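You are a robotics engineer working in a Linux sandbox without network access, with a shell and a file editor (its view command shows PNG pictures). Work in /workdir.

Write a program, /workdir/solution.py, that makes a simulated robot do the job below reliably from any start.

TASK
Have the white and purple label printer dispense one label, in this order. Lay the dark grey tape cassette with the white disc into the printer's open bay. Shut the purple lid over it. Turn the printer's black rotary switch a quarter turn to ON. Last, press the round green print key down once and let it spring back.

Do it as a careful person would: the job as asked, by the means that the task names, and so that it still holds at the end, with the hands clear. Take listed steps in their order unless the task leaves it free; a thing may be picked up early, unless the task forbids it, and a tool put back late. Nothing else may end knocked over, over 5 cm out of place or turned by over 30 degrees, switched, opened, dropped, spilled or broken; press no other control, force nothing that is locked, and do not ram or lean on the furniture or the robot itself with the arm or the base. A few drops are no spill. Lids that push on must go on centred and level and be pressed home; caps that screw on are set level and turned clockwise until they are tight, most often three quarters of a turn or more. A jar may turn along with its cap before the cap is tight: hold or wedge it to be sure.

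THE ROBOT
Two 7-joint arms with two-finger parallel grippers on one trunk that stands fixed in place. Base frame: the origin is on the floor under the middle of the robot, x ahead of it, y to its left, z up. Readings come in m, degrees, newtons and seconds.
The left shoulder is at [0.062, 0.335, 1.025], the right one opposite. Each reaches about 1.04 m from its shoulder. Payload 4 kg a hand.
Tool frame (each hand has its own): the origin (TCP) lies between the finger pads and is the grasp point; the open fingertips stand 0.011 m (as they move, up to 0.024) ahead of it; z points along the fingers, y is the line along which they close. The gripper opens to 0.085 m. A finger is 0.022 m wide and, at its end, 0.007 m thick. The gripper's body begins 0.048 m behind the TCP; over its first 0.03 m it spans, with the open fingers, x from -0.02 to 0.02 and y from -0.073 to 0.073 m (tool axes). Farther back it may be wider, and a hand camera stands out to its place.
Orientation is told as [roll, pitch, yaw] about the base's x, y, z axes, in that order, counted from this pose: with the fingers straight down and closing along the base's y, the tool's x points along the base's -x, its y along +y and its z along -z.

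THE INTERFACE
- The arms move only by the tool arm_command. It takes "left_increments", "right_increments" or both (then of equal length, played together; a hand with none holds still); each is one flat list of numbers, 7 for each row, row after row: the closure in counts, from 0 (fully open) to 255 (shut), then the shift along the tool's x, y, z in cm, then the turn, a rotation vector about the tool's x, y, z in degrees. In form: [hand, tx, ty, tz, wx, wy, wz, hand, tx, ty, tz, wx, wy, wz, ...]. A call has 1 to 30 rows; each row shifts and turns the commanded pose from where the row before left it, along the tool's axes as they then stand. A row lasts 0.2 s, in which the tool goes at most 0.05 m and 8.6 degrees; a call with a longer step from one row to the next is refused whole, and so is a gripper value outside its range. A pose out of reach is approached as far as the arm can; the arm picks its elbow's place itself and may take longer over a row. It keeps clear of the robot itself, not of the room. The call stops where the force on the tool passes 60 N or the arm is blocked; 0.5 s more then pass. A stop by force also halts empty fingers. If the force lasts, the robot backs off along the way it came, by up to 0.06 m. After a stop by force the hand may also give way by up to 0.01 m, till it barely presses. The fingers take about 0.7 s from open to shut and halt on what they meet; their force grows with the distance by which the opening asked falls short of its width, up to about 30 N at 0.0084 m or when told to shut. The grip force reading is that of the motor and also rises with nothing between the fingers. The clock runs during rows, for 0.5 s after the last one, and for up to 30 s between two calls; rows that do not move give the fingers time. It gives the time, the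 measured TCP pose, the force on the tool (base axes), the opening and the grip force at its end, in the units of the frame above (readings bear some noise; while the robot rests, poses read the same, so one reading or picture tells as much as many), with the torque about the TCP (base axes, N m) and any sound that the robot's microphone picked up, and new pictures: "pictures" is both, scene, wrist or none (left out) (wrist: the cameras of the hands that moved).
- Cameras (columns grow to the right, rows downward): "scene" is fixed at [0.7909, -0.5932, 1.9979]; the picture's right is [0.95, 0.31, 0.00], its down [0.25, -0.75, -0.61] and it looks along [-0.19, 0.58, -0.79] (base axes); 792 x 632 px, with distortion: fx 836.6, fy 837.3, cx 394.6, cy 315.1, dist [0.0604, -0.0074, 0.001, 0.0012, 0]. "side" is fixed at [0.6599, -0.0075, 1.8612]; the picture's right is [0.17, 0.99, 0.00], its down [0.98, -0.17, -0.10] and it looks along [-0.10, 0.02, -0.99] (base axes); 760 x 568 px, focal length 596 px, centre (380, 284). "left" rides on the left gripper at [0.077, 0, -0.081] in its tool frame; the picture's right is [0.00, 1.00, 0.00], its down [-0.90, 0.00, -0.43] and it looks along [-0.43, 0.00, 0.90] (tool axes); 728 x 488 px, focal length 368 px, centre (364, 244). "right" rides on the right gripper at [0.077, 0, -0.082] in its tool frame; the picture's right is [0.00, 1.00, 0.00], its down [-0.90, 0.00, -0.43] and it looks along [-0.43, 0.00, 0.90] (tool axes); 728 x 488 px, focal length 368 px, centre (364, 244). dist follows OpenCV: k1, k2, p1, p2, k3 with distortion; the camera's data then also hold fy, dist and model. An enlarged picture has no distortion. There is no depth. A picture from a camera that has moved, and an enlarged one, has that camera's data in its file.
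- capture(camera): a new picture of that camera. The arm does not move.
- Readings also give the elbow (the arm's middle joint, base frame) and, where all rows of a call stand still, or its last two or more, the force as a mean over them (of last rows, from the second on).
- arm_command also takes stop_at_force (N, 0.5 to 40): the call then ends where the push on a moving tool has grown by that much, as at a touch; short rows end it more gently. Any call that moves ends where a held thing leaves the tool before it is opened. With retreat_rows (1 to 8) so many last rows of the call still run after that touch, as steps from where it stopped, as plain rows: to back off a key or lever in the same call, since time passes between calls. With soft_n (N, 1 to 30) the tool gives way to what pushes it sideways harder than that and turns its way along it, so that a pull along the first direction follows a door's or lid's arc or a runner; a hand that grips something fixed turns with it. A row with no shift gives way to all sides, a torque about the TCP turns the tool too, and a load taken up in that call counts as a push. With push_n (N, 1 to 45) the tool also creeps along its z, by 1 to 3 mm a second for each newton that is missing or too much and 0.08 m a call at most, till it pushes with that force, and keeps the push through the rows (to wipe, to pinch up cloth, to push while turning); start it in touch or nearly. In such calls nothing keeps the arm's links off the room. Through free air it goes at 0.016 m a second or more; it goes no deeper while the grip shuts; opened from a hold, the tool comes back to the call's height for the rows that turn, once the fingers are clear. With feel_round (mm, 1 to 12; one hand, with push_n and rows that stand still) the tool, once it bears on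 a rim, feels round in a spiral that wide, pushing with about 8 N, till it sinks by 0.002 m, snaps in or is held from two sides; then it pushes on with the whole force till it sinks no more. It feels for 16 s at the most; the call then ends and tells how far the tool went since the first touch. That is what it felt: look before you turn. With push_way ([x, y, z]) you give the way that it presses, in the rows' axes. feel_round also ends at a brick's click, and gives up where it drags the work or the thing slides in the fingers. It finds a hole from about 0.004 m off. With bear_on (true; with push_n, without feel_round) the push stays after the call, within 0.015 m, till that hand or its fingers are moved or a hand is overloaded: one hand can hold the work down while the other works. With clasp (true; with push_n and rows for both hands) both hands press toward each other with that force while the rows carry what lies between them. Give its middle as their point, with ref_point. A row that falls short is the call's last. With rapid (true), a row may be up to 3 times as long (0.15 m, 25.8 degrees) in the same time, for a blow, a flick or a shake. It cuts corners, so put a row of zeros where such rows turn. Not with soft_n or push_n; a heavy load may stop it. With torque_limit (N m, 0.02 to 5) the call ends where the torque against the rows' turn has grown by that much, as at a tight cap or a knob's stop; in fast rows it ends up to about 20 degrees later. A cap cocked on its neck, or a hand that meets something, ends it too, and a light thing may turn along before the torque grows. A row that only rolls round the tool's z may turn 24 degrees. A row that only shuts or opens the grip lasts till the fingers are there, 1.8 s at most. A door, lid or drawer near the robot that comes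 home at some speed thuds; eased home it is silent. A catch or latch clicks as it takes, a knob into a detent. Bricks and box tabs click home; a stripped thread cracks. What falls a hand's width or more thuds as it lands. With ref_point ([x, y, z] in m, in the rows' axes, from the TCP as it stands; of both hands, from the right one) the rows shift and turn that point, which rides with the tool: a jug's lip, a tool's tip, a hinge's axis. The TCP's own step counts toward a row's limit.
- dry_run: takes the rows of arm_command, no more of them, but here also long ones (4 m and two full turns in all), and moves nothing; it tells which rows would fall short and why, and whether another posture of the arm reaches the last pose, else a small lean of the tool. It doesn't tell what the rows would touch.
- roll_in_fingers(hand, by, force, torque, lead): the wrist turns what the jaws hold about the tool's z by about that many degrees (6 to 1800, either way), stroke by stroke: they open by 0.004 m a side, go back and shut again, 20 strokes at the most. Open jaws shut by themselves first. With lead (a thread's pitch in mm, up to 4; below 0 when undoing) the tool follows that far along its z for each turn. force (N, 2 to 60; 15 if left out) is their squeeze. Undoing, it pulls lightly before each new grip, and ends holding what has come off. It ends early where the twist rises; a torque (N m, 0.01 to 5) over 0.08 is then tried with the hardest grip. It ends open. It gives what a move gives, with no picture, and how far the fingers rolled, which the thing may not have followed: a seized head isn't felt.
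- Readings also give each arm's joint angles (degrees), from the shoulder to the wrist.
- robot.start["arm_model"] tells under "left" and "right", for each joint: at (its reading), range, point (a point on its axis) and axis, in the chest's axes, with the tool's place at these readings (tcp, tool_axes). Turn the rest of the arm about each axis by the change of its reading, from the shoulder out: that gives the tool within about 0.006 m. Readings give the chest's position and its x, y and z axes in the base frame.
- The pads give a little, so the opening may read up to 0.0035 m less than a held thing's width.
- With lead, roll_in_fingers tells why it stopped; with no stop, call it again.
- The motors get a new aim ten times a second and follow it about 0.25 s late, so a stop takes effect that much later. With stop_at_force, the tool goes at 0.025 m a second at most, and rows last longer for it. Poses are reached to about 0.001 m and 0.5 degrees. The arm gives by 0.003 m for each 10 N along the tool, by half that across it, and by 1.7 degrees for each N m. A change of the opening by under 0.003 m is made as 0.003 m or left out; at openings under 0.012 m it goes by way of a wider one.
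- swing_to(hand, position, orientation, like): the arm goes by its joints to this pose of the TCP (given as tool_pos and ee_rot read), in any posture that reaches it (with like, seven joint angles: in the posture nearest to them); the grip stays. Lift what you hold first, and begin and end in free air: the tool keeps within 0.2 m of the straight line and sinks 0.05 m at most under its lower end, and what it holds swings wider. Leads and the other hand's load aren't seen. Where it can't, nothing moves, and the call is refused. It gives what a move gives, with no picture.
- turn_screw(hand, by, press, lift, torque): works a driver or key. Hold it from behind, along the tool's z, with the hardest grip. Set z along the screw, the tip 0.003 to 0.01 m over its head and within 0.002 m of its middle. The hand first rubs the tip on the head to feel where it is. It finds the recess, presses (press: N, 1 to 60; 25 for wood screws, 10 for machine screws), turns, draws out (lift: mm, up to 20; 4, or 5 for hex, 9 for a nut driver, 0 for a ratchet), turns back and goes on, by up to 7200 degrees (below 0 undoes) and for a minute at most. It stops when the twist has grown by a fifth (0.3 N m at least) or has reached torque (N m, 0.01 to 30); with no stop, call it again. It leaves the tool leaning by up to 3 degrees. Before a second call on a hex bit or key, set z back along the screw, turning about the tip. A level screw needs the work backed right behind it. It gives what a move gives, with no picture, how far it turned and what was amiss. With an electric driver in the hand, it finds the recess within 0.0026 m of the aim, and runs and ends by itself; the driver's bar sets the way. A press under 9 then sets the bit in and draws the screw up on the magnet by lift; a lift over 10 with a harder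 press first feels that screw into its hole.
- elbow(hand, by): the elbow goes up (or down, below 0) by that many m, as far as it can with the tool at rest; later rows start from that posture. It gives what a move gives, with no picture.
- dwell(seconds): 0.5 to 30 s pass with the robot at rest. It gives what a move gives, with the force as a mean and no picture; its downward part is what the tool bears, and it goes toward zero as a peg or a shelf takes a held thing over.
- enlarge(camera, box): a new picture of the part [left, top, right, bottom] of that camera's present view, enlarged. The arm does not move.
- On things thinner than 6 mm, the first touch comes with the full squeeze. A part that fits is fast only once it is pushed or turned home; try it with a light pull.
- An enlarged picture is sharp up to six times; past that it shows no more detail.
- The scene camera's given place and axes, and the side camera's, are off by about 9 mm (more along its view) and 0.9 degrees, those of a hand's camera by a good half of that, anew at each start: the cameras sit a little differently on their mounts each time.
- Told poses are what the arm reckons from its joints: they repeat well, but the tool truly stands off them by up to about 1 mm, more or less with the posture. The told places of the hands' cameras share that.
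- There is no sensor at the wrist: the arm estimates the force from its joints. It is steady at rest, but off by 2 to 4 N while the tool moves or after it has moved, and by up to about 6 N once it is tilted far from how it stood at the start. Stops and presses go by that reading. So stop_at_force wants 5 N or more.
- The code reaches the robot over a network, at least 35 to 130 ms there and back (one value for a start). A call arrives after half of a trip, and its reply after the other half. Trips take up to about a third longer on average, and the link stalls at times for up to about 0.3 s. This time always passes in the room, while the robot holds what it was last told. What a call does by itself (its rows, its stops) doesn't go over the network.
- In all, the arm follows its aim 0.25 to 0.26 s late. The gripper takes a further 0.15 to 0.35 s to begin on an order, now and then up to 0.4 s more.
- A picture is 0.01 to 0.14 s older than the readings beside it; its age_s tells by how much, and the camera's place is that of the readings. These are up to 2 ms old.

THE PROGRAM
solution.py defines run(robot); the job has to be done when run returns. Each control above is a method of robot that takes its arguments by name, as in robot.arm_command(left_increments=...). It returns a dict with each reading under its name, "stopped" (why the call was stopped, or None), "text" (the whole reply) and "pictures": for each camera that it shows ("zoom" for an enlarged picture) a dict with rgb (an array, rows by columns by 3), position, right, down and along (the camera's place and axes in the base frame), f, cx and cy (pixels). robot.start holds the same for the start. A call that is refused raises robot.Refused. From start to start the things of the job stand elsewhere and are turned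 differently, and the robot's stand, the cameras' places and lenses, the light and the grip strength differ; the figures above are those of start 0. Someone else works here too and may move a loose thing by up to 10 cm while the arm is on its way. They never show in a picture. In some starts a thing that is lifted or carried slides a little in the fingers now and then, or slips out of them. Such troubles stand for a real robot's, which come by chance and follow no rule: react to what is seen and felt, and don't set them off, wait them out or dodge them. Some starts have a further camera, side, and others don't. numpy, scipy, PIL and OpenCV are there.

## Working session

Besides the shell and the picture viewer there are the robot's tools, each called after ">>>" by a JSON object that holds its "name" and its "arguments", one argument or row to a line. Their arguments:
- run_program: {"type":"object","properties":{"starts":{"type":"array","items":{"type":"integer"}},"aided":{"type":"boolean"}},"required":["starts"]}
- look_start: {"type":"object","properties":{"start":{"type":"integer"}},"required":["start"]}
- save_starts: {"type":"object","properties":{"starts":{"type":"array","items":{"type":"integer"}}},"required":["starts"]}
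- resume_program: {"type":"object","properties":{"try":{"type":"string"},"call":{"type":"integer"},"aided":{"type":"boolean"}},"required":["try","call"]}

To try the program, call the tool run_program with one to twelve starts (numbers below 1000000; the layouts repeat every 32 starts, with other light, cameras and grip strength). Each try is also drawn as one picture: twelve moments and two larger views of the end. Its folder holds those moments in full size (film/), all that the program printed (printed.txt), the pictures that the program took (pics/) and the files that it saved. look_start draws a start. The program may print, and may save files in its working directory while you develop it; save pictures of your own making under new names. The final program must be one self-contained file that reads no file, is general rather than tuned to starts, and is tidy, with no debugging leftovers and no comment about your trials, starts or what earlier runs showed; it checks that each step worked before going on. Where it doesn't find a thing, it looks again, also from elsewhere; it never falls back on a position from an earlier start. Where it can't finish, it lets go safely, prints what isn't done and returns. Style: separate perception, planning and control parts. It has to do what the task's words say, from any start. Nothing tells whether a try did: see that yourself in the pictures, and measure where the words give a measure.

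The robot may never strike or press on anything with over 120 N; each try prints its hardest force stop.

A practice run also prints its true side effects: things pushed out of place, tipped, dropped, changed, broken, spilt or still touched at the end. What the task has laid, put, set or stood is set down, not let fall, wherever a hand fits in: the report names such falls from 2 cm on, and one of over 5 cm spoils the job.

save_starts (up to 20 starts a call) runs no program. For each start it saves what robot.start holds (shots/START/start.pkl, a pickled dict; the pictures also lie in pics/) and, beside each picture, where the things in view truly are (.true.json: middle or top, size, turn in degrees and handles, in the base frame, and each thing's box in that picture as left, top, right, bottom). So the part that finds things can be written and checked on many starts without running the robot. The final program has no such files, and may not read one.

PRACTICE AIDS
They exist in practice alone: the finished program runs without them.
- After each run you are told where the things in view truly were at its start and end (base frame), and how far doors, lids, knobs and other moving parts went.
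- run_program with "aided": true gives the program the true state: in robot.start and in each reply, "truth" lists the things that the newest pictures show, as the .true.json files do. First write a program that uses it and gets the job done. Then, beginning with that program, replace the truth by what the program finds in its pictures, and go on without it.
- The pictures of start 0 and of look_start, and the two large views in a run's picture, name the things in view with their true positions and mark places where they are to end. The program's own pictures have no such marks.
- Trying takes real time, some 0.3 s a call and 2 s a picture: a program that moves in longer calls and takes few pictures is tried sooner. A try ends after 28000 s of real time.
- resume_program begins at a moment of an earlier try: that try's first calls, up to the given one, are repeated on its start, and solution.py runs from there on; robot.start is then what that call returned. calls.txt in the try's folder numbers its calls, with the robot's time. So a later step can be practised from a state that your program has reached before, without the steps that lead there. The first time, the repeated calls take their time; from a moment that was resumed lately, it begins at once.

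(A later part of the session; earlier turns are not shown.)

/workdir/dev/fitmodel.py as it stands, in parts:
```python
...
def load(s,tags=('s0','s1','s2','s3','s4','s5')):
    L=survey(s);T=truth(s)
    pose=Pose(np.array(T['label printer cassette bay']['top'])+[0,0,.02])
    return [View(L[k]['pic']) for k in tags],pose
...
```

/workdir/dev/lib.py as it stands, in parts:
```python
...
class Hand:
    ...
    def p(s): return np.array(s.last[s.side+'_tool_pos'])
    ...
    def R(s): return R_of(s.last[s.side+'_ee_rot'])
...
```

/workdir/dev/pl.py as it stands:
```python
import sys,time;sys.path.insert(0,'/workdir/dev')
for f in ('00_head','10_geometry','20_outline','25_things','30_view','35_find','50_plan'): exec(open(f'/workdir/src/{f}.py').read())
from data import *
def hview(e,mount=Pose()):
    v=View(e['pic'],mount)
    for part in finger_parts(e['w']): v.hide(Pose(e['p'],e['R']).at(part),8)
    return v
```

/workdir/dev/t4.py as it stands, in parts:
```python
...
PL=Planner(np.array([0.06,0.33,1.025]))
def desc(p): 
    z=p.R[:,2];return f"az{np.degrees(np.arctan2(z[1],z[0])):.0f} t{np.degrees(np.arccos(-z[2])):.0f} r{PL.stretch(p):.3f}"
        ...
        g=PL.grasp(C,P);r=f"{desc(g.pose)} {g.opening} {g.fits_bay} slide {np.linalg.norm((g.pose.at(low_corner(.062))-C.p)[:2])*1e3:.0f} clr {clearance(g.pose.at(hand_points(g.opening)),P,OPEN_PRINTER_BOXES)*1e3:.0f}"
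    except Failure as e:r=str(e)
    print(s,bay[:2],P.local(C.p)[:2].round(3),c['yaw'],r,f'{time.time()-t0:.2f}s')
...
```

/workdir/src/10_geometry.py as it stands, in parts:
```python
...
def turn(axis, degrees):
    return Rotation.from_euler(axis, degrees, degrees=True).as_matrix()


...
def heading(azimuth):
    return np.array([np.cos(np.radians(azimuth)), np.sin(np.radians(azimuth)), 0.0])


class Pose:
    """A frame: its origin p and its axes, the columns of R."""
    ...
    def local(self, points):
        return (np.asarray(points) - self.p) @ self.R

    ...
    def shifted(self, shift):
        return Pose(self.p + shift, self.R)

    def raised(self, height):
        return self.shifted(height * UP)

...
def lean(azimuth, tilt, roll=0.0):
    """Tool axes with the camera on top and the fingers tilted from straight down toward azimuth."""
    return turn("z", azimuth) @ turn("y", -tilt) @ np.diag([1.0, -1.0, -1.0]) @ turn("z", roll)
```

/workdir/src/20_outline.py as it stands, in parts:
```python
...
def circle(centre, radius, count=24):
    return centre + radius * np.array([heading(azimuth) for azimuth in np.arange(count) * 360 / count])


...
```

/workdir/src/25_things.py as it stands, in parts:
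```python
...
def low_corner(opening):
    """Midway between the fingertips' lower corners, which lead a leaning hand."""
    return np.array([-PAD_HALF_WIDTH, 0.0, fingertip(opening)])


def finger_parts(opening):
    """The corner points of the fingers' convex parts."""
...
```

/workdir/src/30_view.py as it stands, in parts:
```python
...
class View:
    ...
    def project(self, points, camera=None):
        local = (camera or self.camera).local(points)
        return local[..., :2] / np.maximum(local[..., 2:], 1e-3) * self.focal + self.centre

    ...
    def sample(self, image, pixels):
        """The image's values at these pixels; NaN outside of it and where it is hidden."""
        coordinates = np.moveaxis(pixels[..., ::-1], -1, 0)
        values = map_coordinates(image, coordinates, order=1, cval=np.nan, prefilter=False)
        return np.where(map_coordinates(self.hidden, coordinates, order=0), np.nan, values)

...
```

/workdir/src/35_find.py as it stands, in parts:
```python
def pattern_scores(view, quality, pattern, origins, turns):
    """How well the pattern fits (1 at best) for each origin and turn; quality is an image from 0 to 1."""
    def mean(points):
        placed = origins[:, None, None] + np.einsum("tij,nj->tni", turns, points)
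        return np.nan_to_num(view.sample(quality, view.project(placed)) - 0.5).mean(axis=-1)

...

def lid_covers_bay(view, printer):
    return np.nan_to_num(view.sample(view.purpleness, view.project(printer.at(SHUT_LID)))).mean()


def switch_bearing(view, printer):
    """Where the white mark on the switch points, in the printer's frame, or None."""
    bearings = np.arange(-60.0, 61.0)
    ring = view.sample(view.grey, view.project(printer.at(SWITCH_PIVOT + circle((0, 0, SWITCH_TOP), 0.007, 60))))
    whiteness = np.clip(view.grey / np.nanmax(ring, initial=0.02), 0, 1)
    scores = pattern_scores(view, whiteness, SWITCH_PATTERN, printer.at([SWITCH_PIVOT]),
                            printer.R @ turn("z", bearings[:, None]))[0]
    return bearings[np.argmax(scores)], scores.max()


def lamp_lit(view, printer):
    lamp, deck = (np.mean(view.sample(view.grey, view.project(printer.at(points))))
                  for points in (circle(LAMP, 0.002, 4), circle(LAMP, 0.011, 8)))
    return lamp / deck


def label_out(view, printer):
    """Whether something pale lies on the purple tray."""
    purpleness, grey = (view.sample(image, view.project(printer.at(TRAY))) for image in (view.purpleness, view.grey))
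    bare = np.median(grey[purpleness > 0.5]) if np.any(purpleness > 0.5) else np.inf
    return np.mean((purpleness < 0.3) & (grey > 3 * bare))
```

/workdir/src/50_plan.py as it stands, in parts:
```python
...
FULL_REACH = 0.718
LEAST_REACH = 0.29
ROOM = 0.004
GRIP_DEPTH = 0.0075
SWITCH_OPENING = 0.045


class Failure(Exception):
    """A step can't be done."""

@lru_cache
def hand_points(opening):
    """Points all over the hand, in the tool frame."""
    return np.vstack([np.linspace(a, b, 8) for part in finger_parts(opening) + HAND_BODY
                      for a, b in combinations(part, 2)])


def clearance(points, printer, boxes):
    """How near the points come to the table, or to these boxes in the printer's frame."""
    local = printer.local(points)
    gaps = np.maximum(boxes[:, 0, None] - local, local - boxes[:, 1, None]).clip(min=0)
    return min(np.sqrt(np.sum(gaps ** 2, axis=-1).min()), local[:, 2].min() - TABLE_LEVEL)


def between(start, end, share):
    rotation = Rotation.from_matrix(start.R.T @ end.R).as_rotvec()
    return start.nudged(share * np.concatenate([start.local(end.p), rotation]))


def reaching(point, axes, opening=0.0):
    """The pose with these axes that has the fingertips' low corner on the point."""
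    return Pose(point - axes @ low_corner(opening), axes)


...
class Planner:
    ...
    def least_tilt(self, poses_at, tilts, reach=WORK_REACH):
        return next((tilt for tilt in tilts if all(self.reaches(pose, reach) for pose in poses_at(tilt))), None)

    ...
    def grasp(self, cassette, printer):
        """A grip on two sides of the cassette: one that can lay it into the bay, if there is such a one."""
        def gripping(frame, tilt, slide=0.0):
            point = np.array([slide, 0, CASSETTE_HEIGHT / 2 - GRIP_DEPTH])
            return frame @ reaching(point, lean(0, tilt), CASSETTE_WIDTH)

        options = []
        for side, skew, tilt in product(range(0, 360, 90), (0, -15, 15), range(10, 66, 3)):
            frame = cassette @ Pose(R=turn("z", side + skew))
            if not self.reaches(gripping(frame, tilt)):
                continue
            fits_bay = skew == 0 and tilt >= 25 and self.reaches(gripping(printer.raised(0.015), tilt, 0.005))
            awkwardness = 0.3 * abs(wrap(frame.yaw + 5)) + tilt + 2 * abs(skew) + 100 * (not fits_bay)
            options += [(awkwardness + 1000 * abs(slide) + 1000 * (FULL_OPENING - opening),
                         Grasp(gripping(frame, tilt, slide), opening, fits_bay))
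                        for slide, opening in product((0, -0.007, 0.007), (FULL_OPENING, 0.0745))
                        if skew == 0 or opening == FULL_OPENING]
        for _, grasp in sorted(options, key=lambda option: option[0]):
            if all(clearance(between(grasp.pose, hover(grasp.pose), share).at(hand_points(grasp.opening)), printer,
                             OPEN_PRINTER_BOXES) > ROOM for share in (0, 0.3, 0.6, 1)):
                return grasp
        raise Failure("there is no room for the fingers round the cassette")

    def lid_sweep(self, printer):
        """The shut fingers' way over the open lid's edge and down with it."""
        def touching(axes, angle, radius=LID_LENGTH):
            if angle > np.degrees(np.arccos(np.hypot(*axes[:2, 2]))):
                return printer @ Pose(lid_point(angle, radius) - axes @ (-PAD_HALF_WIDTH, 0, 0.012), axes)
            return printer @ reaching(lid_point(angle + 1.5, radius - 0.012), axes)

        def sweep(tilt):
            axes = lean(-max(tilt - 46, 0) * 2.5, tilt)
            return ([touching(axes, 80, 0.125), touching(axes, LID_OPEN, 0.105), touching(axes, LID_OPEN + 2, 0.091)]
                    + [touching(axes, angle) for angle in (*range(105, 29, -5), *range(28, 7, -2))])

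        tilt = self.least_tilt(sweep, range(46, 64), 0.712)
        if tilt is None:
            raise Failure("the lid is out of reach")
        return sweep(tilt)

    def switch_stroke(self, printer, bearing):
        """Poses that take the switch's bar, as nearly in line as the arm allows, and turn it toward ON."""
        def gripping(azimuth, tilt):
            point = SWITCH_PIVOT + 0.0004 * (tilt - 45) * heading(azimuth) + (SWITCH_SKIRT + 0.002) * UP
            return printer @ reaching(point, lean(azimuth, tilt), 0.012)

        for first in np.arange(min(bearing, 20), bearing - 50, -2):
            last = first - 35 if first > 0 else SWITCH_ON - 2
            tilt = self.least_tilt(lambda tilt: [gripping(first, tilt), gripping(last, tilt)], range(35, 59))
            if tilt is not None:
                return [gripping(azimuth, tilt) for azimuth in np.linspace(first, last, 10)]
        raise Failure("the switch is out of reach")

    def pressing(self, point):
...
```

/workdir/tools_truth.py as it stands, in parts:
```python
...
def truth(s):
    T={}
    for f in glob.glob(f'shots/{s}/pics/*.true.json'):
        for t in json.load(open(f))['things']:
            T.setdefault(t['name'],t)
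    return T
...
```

View /workdir/v/m.png

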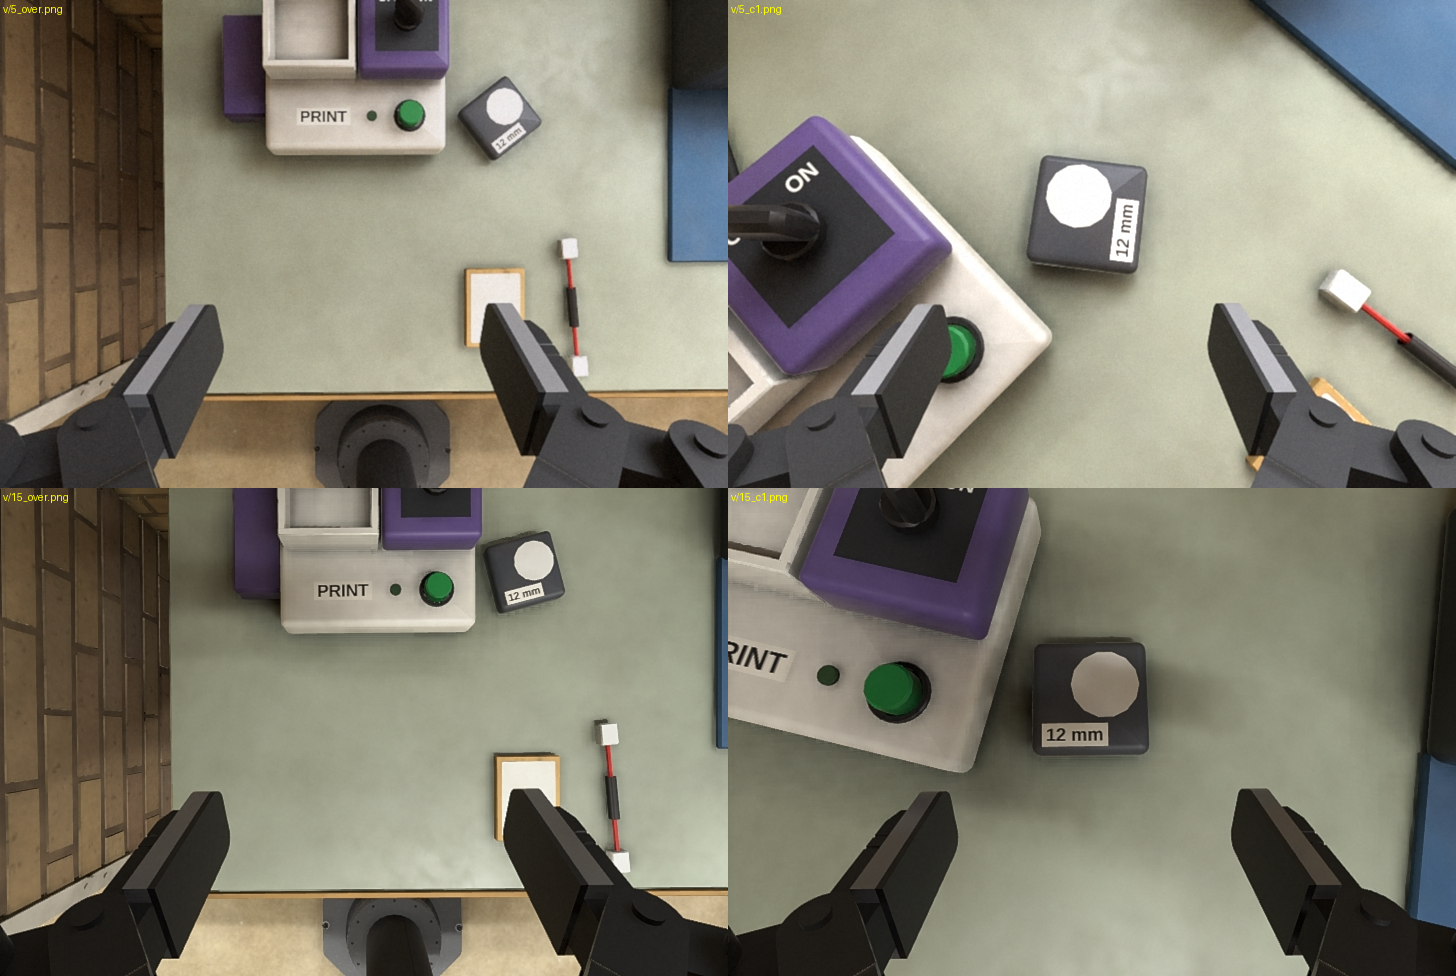

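```bash
cd /workdir && grep -rho "commanded pose[^']*" runs/*/printed.txt | sort | uniq -c | sort -rn | head -5; cat runs/005_start1/printed.txt | sed -e 's/ el \[[^]]*\]//' -e 's/ q \[[^]]*\]//' | cut -c1-220 | head -40; grep -h -i "click\|thud" runs/00[678]*/printed.txt | cut -c1-250 | head; cat runs/005_start1/calls.txt | tail -5 | cut -c1-250; ls runs/005_start1
```

```text
     11 commanded pose now lies on the row
touch t 29.7 p [0.8267, 0.0604, 0.9663] rot [0.0, 32.2, -179.9] F [1.5, 0.1, 3.4] T [-0.06, 0.18, 0.22] w 0.0 gf 26.0 stop None []
[]
      cassette [0.831, 0.06, 0.932] 8 -90.0; lid 110.0; switch 0.0; key -0.0; printer [0.8, 0.042, 0.91] 0 -90.0
deeper -0.0016 t 31.0 p [0.827, 0.0604, 0.9647] rot [0.0, 32.3, -179.9] F [0.9, -0.3, 3.2] T [0.23, 0.0, 0.2] w 0.0 gf 26.2 stop None []
[]
deeper -0.0041 t 32.1 p [0.8271, 0.0606, 0.9622] rot [0.0, 32.3, -179.9] F [-0.1, 0.7, 3.7] T [0.1, -0.02, 0.13] w 0.0 gf 25.5 stop None []
[]
deeper -0.0041 t 33.4 p [0.8271, 0.0606, 0.9622] rot [0.0, 32.3, -179.9] F [-1.6, 1.2, 5.9] T [0.08, 0.01, 0.11] w 0.0 gf 25.9 stop None []
[]
deeper -0.0041 t 34.5 p [0.827, 0.0606, 0.9622] rot [0.1, 32.4, -179.9] F [-2.2, 1.4, 7.5] T [0.11, 0.02, 0.11] w 0.0 gf 26.2 stop None []
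[]
      cassette [0.831, 0.06, 0.928] 0 -90.0; lid 110.0; switch 0.0; key -0.0; printer [0.8, 0.042, 0.91] 0 -90.0
deeper -0.0041 t 35.8 p [0.827, 0.0606, 0.9622] rot [0.1, 32.6, -179.8] F [-3.2, 1.8, 10.0] T [0.13, 0.01, 0.13] w 0.0 gf 25.7 stop None []
[]
deeper -0.0041 t 37.0 p [0.8269, 0.0606, 0.9622] rot [0.2, 32.7, -179.8] F [-4.0, 2.0, 11.7] T [0.14, 0.05, 0.15] w 0.0 gf 25.7 stop None []
[]
deeper -0.0042 t 38.2 p [0.8269, 0.0606, 0.9621] rot [0.2, 32.8, -179.8] F [-5.2, 2.5, 14.3] T [0.15, 0.08, 0.14] w 0.0 gf 26.0 stop None []
[]
deeper -0.0042 t 39.4 p [0.8272, 0.0604, 0.9621] rot [0.3, 33.0, -179.8] F [-4.9, 2.1, 15.7] T [0.09, 0.16, 0.21] w 0.0 gf 26.2 stop None []
[]
      cassette [0.831, 0.06, 0.928] 0 -90.0; lid 110.0; switch 0.0; key -0.0; printer [0.8, 0.042, 0.91] 0 -90.0
deeper -0.0042 t 40.7 p [0.8271, 0.0604, 0.9621] rot [0.3, 33.2, -179.7] F [-4.7, 2.2, 17.8] T [0.1, 0.15, 0.19] w 0.0 gf 26.1 stop None []
[]
deeper -0.0042 t 41.9 p [0.8271, 0.0604, 0.9621] rot [0.4, 33.3, -179.7] F [-5.5, 2.6, 19.5] T [0.1, 0.17, 0.17] w 0.0 gf 25.7 stop None []
[]
deeper -0.0043 t 43.1 p [0.827, 0.0605, 0.962] rot [0.4, 33.4, -179.7] F [-6.8, 3.1, 22.3] T [0.13, 0.18, 0.17] w 0.0 gf 25.8 stop None []
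[]
deeper -0.0043 t 44.3 p [0.827, 0.0605, 0.962] rot [0.5, 33.5, -179.7] F [-7.7, 3.4, 24.1] T [0.14, 0.18, 0.19] w 0.0 gf 26.1 stop None []
[]
      cassette [0.831, 0.06, 0.928] 0 -90.0; lid 110.0; switch 0.0; key -0.0; printer [0.8, 0.042, 0.91] 0 -90.0
pressed t 45.4 p [0.8072, 0.0588, 0.9948] rot [-0.6, 30.4, 179.7] F [1.1, 0.0, -3.5] T [0.13, -0.04, 0.14] w 0.0 gf 29.0 stop None []
      cassette [0.827, 0.06, 0.928] 0 -90.0; lid 110.0; switch 0.0; key -0.0; printer [0.8, 0.042, 0.91] 0 -90.0
      cassette [0.827, 0.06, 0.928] 0 -90.0; lid 110.0; switch 0.0; key -0.0; printer [0.8, 0.042, 0.91] 0 -90.0
['heard: click']
['heard: click']
['heard: click']
44 44.3 s arm_command
45 44.4 s enlarge
46 45.4 s arm_command
47 45.5 s capture
48 45.6 s enlarge
calls.txt
film
film.png
log.pkl
pics
printed.txt
solution.py
```

```bash
cd /workdir && python3 - <<'E'
import pickle
for s in (0,5):
    d=pickle.load(open(f'shots/{s}/start.pkl','rb'))
    print(d['chest position'],d['chest axes']);print(d['arm_model']['left']);print(d['text'][:900])
E
cat runs/006_start1/printed.txt | sed -e 's/ el \[[^]]*\]//' -e 's/ q \[[^]]*\]//' -e 's/ T \[[^]]*\]//' | grep -v "^\[\]" | cut -c1-200 | head -24
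```

```text
[0.0, -0.0001, 1.0247] [[1.0, 0.0, 0.0], [0.0, 1.0, 0.0], [0.0, 0.0, 1.0]]
{'at': [26.69, 2.37, -4.35, 77.7, 0.27, 99.96, 148.93], 'range': [[-175.0, 175.0], [-126.0, 126.0], [-175.0, 175.0], [2.0, 145.0], [-175.0, 175.0], [-117.0, 117.0], [-175.0, 175.0]], 'point': [[0.06, 0.33, -0.1284], [0.0624, 0.3348, 0.0], [0.0731, 0.3366, 0.2102], [0.0775, 0.3272, 0.4204], [0.2502, 0.216, 0.4564], [0.3396, 0.1621, 0.4747], [0.3395, 0.1622, 0.3072]], 'axis': [[0.0, 0.0, -1.0], [0.4492, 0.8934, 0.0], [0.037, -0.0186, 0.9991], [0.5157, 0.8568, -0.0031], [0.8442, -0.5075, 0.1726], [0.515, 0.8572, 0.0015], [0.0004, 0.0015, -1.0]], 'slides': [False, False, False, False, False, False, False], 'tcp': [0.3396, 0.1624, 0.1652], 'tool_axes': [[-1.0, -0.0012, -0.0004], [-0.0012, 1.0, 0.0015], [0.0004, 0.0015, -1.0]]}
clock: 0.0
left_tool_pos: [0.3396, 0.1624, 1.19]
left_ee_rot: [0.1, 0.0, 0.1]
left_contact_force: [0.0, 0.0, 0.0]
left_torque: [0.0, 0.0, 0.0]
left_gripper_width: 0.0853
left_gripper_force: 0.1
left_joint angles: [26.7, 2.4, -4.4, 77.7, 0.3, 100.0, 148.9]
left_elbow: [0.078, 0.327, 1.4449]
right_tool_pos: [0.3496, -0.1392, 1.1899]
right_ee_rot: [0.0, 0.0, 0.0]
right_contact_force: [0.0, 0.0, 0.0]
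right_torque: [0.0, 0.0, 0.0]
right_gripper_width: 0.0853
right_gripper_force: 0.1
right_joint angles: [32.8, 5.1, -0.4, 74.7, 0.0, 100.2, 146.8]
right_elbow: [0.094, -0.3141, 1.4441]
chest position: [0.0, -0.0001, 1.0247]
chest axes: [[1.0, 0.0, 0.0], [0.0, 1.0, 0.0], [0.0, 0.0, 1.0]]
[-0.0, -0.0001, 1.0248] [[1.0, 0.0, 0.0], [0.0, 1.0, 0.0], [0.0, 0.0, 1.0]]
{'at': [25.57, 4.48, -7.89, 75.41, 0.71, 100.17, 146.88], 'range': [[-175.0, 175.0], [-126.0, 126.0], [-175.0, 175.0], [2.0, 145.0], [-175.0, 175.0], [-117.0, 117.0], [-175.0, 175.0]], 'point': [[0.06, 0.33, -0.1284], [0.0623, 0.3348, 0.0], [0.0799, 0.3335, 0.2097], [0.0912, 0.3211, 0.4195], [0.2591, 0.203, 0.4563], [0.3462, 0.1456, 0.475], [0.3462, 0.1457, 0.3076]], 'axis': [[0.0, 0.0, -1.0], [0.4317, 0.902, 0.0], [0.0705, -0.0337, 0.9969], [0.551, 0.8344, -0.0107], [0.8225, -0.5408, 0.1762], [0.5492, 0.8357, 0.0014], [0.0005, 0.0013, -1.0]], 'slides': [False, False, False, False, False, False, False], 'tcp': [0.3462, 0.1459, 0.1655], 'tool_axes': [[-1.0, 0.0035, -0.0005], [0.0035, 1.0, 0.0013], [0.0005, 0.0013, -1.0]]}
clock: 0.0
left_tool_pos: [0.3462, 0.1458, 1.1902]
left_ee_rot: [0.1, 0.0, -0.2]
left_contact_force: [0.0, 0.0, 0.0]
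left_torque: [0.0, 0.0, 0.0]
left_gripper_width: 0.0852
left_gripper_force: 0.0
left_joint angles: [25.6, 4.5, -7.9, 75.4, 0.7, 100.2, 146.9]
left_elbow: [0.0908, 0.3212, 1.4439]
right_tool_pos: [0.3548, -0.1244, 1.1903]
right_ee_rot: [0.1, 0.0, 0.0]
right_contact_force: [0.0, 0.0, 0.0]
right_torque: [0.0, 0.0, 0.0]
right_gripper_width: 0.0852
right_gripper_force: 0.0
right_joint angles: [33.9, 6.9, -0.9, 72.6, 0.1, 100.4, 145.2]
right_elbow: [0.105, -0.306, 1.443]
chest position: [-0.0, -0.0001, 1.0248]
chest axes: [[1.0, 0.0, 0.0], [0.0, 1.0, 0.0], [0.0, 0.0, 1.0]]
30 t 52.7 p [0.7953, 0.0582, 1.0069] rot [0.3, 49.1, -179.8] F [0.4, -0.7, -2.5] w 0.0 gf 28.6 stop None []
      cassette [0.827, 0.06, 0.928] 0 -90.0; lid 29.5; switch 0.0; key -0.0; printer [0.8, 0.042, 0.91] 0 -90.0
8 t 55.6 p [0.7854, 0.0583, 0.9787] rot [0.2, 49.0, -179.9] F [1.8, -1.7, -1.6] w 0.0 gf 29.1 stop None []
      cassette [0.827, 0.06, 0.928] 0 -90.0; lid 7.0; switch 0.0; key -0.0; printer [0.8, 0.042, 0.91] 0 -90.0
6 corner [-0.03368596 -0.00184568  0.01260645] t 56.5 p [0.7853, 0.0582, 0.9767] rot [0.2, 49.1, -179.8] F [1.2, -1.4, -1.9] w 0.0 gf 28.4 stop None []
4 corner [-0.03458596 -0.00198774  0.00950657] t 57.3 p [0.7844, 0.0581, 0.9736] rot [0.3, 49.1, -179.8] F [0.8, -1.1, -1.5] w 0.0 gf 28.9 stop None []
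      cassette [0.827, 0.06, 0.928] 0 -90.0; lid 2.8; switch 0.0; key -0.0; printer [0.8, 0.042, 0.91] 0 -90.0
2 corner [-0.03434392 -0.00168759  0.00792583] t 58.9 p [0.7846, 0.0584, 0.972] rot [0.3, 49.2, -179.8] F [0.0, -1.4, 1.1] w 0.0 gf 26.2 stop None []
0 corner [-0.03440176 -0.00171014  0.00764533] t 59.7 p [0.7845, 0.0584, 0.9717] rot [0.4, 49.3, -179.7] F [-0.8, -1.1, 3.0] w 0.0 gf 25.9 stop None []
      cassette [0.827, 0.06, 0.928] 0 -90.0; lid 2.1; switch 0.0; key -0.0; printer [0.8, 0.042, 0.91] 0 -90.0
-2 corner [-0.03461765 -0.00173225  0.00738443] t 60.6 p [0.7842, 0.0584, 0.9714] rot [0.5, 49.5, -179.6] F [-2.0, -0.6, 5.7] w 0.0 gf 25.6 stop None []
-4 corner [-0.03457575 -0.00173195  0.00710398] t 61.4 p [0.7842, 0.0584, 0.9711] rot [0.5, 49.6, -179.6] F [-2.9, -0.2, 7.7] w 0.0 gf 26.3 stop None []
      cassette [0.827, 0.06, 0.928] 0 -90.0; lid 1.6; switch 0.0; key -0.0; printer [0.8, 0.042, 0.91] 0 -90.0
-8 corner [-0.03449179 -0.00179576  0.00474387] t 62.3 p [0.7842, 0.0584, 0.9687] rot [0.7, 49.8, -179.5] F [-3.4, -0.8, 10.9] w 0.0 gf 26.3 stop None []
['heard: click']
-12 corner [-0.03446617 -0.00171677  0.00470375] t 63.1 p [0.7841, 0.0585, 0.9686] rot [0.8, 50.1, -179.4] F [-5.5, 0.3, 16.4] w 0.0 gf 25.9 stop None []
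-16 corner [-0.03379935 -0.00212096  0.00458547] t 63.9 p [0.7846, 0.0582, 0.9684] rot [1.1, 50.5, -179.3] F [-6.8, 0.6, 20.6] w 0.0 gf 25.5 stop None []
      cassette [0.828, 0.059, 0.928] 0 -90.0; lid -0.0; switch 0.0; key -0.0; printer [0.801, 0.042, 0.91] 0 -90.0
shut t 66.9 p [0.7838, 0.0585, 1.018] rot [0.3, 49.1, -179.8] F [0.6, -0.9, -2.9] w 0.0853 gf 0.0 stop None []
      cassette [0.828, 0.059, 0.928] 0 -90.0; lid -0.0; switch 0.0; key -0.0; printer [0.801, 0.042, 0.91] 0 -90.0
      cassette [0.828, 0.059, 0.928] 0 -90.0; lid -0.0; switch 0.0; key -0.0; printer [0.801, 0.042, 0.91] 0 -90.0
top [-0.0005 -0.0006  0.029 ] stopped in row 6 (left hand): the force on the tool changed by as much as was asked; the commanded pose now lies on the row's line, as far along as the tool got
block [-0.0312  0.0004  0.    ] stopped in row 14 (left hand): the force on the tool changed by as much as was asked; the commanded pose now lies on the row's line, as far along as the tool got
plate [-0.0204 -0.0001  0.0174] stopped in row 9 (left hand): the force on the tool changed by as much as was asked; the commanded pose now lies on the row's line, as far along as the tool got
```

```bash
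cd /workdir && python3 - <<'E'
s=open('src/35_find.py').read()
s=s[:s.index('def lid_covers_bay')]+'''def lid_covers_bay(view, printer):
    return np.mean(view.sample(view.purpleness, view.project(printer.at(SHUT_LID))) > 0.5) > 0.7


def switch_bearing(view, printer):
    """Where the white mark on the switch points, in the printer's frame, or None."""
    bearings = np.arange(-60.0, 61.0)
    ring = view.sample(view.grey, view.project(printer.at(SWITCH_PIVOT + circle((0, 0, SWITCH_TOP), 0.007, 60))))
    whiteness = np.clip(view.grey / np.nanmax(ring, initial=0.02), 0, 1)
    scores = pattern_scores(view, whiteness, SWITCH_PATTERN, printer.at([SWITCH_PIVOT]),
                            printer.R @ turn("z", bearings[:, None]))[0]
    return bearings[np.argmax(scores)] if scores.max() > 0.45 else None


def lamp_lit(view, printer):
    lamp, deck = (np.mean(view.sample(view.grey, view.project(printer.at(points))))
                  for points in (circle(LAMP, 0.002, 4), circle(LAMP, 0.011, 8)))
    return lamp > 0.6 * deck


def label_out(view, printer):
    """Whether something pale lies on the purple tray."""
    purpleness, grey = (view.sample(image, view.project(printer.at(TRAY))) for image in (view.purpleness, view.grey))
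    bare = np.median(grey[purpleness > 0.5]) if np.any(purpleness > 0.5) else np.inf
    return np.mean((purpleness < 0.3) & (grey > 2 * bare)) > 0.1


def levelled(pose):
    """The pose set level, if it is nearly so."""
    return Pose(pose.p, turn("z", pose.yaw)) if pose.slope < 6 else pose


def gripped(cassette, hand):
    """The cassette's pose in the hand that holds it by two sides, with its x pointing ahead."""
    up = hand.R.T @ cassette.R[:, 2]
    return Pose(hand.local(cassette.p), lean(0, np.degrees(np.arctan2(up[0], -up[2]))).T)


def in_bay(cassette, printer):
    x, y, z = printer.local(cassette.p)
    return max(abs(x), abs(y)) < 0.006 and z < 0.005 and cassette.slope < 15


'''
open('src/35_find.py','w').write(s)

s=open('src/50_plan.py').read()
s=s.replace("LEAST_REACH = 0.29","LEAST_REACH = 0.27")
s=s.replace("axes = lean(-max(tilt - 46, 0) * 2.5, tilt)","axes = lean(max(2.5 * (46 - tilt), -18), tilt)")
s=s.replace('''                return grasp
        raise Failure("there is no room for the fingers round the cassette")
''','''                return grasp
        return None

    def rake(self, cassette, printer):
        """Poses in which the fingertips come down behind the cassette and draw it away from the printer."""
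        body = cassette.at(CASSETTE_POINTS)
        options = []
        for azimuth, aside, length in product(range(-45, 46, 15), (0, -0.008, 0.008), (0.07, 0.1)):
            ahead = heading(azimuth)
            extent = np.max((body - cassette.p) @ ahead)

            def stroke(tilt):
                behind = extent + 0.004 + 0.01 * np.tan(np.radians(tilt))
                point = cassette.p + behind * ahead + aside * heading(azimuth + 90) - 0.002 * UP
                start = reaching(point, lean(azimuth, tilt), RAKE_OPENING)
                return [start.raised(0.035), start, start.shifted(-(length + 0.004) * ahead)]

            tilt = self.least_tilt(stroke, range(25, 58, 2), FULL_REACH)
            if tilt is None:
                continue
            above, start, end = stroke(tilt)
            hand_room = min(clearance(between(start, pose, share).at(hand_points(RAKE_OPENING)) + 0.003 * UP, printer,
                                      OPEN_PRINTER_BOXES) for pose in (above, end) for share in (0, 0.3, 0.6, 1))
            rooms = [clearance(body - share * length * ahead + 0.01 * UP, printer, OPEN_PRINTER_BOXES)
                     for share in (0, 0.25, 0.5, 0.75, 1)]
            if hand_room > ROOM and min(rooms) > 0.5 * rooms[0]:
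                grasp = self.grasp(cassette.shifted(-length * ahead), printer)
                options.append((100 * (grasp is None) + 0.5 * tilt + 1000 * abs(aside) + 100 * length
                                - 1000 * min(hand_room, 0.01), [above, start, end]))
        if not options:
            raise Failure("there is no room for the fingers round the cassette")
        return min(options, key=lambda option: option[0])[1]
''')
s=s.replace("SWITCH_OPENING = 0.045\n","RAKE_OPENING = 0.02\nSWITCH_OPENING = 0.045\n")
s=s.replace('''@lru_cache
def hand_points(opening):
    """Points all over the hand, in the tool frame."""
    return np.vstack([np.linspace(a, b, 8) for part in finger_parts(opening) + HAND_BODY
                      for a, b in combinations(part, 2)])
''','''def points_over(parts):
    """Points all over convex parts that are given by their corners."""
    return np.vstack([np.linspace(a, b, 8) for part in parts for a, b in combinations(part, 2)])


CASSETTE_POINTS = points_over([CASSETTE_BODY])


@lru_cache
def hand_points(opening):
    return points_over(finger_parts(opening) + HAND_BODY)
''')
open('src/50_plan.py','w').write(s)
E
cat >> dev/t4.py <<'E'
for s in (5,15):
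    T=truth(s);bay=np.array(T['label printer cassette bay']['top'])+[0,0,.02];c=T['tape cassette']
    P=Pose(bay);C=Pose(c['centre'],turn('z',c['yaw']));t0=time.time()
    r=PL.rake(C,P);print(s,[(desc(p),P.local(p.at(low_corner(.02))).round(3)) for p in r],clearance(r[1].at(hand_points(.02))+.01*UP,P,OPEN_PRINTER_BOXES),time.time()-t0)
E
sed -i 's/    except Failure as e/    except Exception as e/' dev/t4.py; python3 dev/t4.py | tail -14
```

```text
0.83 0.01 lid az-10 t50 r0.710 | sw az14 t56 r0.705 az-21 t56 r0.618 | az-21 t40 r0.690 az-47 t40 r0.703 | cas az-16 t32 r0.698 key az-21 t30 r0.681
     ['az0 t40 r0.633', 'az-10 t45 r0.575', 'az10 t62 r0.567', 'az-15 t26 r0.705']
0.83 0.06 lid az-5 t48 r0.707 | sw az20 t53 r0.703 az-15 t53 r0.612 | az-15 t36 r0.691 az-47 t36 r0.705 | cas az-14 t30 r0.692 key az-19 t30 r0.657
     ['az0 t40 r0.607', 'az-10 t45 r0.551', 'az10 t62 r0.530', 'az-15 t25 r0.696']
0.83 0.11 lid az0 t46 r0.706 | sw az20 t43 r0.702 az-15 t43 r0.635 | az-15 t35 r0.675 az-47 t35 r0.696 | cas az-11 t30 r0.677 key az-17 t30 r0.636
     ['az0 t40 r0.583', 'az-10 t45 r0.530', 'az10 t62 r0.496', 'az-15 t25 r0.679']
0.88 0.01 lid az-18 t59 r0.709 | sw az4 t58 r0.702 az-31 t58 r0.653 | az-31 t51 r0.681 az-47 t51 r0.701 | cas az-15 t40 r0.699 key az-20 t35 r0.695
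     ['az0 t40 r0.670', 'az-10 t45 r0.614', 'az10 t62 r0.599', 'az-15 t32 r0.704']
0.88 0.06 lid az-18 t55 r0.711 | sw az12 t56 r0.704 az-23 t56 r0.639 | az-23 t47 r0.677 az-47 t47 r0.703 | cas az-13 t37 r0.698 key az-18 t31 r0.694
     ['az0 t40 r0.645', 'az-10 t45 r0.591', 'az10 t62 r0.565', 'az-15 t30 r0.701']
0.88 0.11 lid az-18 t53 r0.708 | sw az20 t56 r0.704 az-15 t56 r0.622 | az-15 t44 r0.674 az-47 t44 r0.703 | cas az-11 t35 r0.695 key az-16 t30 r0.680
     ['az0 t40 r0.623', 'az-10 t45 r0.571', 'az10 t62 r0.533', 'az-15 t28 r0.702']
5 [('az-15 t43 r0.711', array([-0.014, -0.199, -0.019])), ('az-15 t43 r0.704', array([-0.014, -0.199, -0.054])), ('az-15 t43 r0.635', array([-0.086, -0.18 , -0.054]))] 0.01494675074625052 0.8659169673919678
15 [('az15 t45 r0.715', array([-0.006, -0.164, -0.019])), ('az15 t45 r0.709', array([-0.006, -0.164, -0.054])), ('az15 t45 r0.669', array([-0.077, -0.183, -0.054]))] 0.007193148744010793 0.41298437118530273
```

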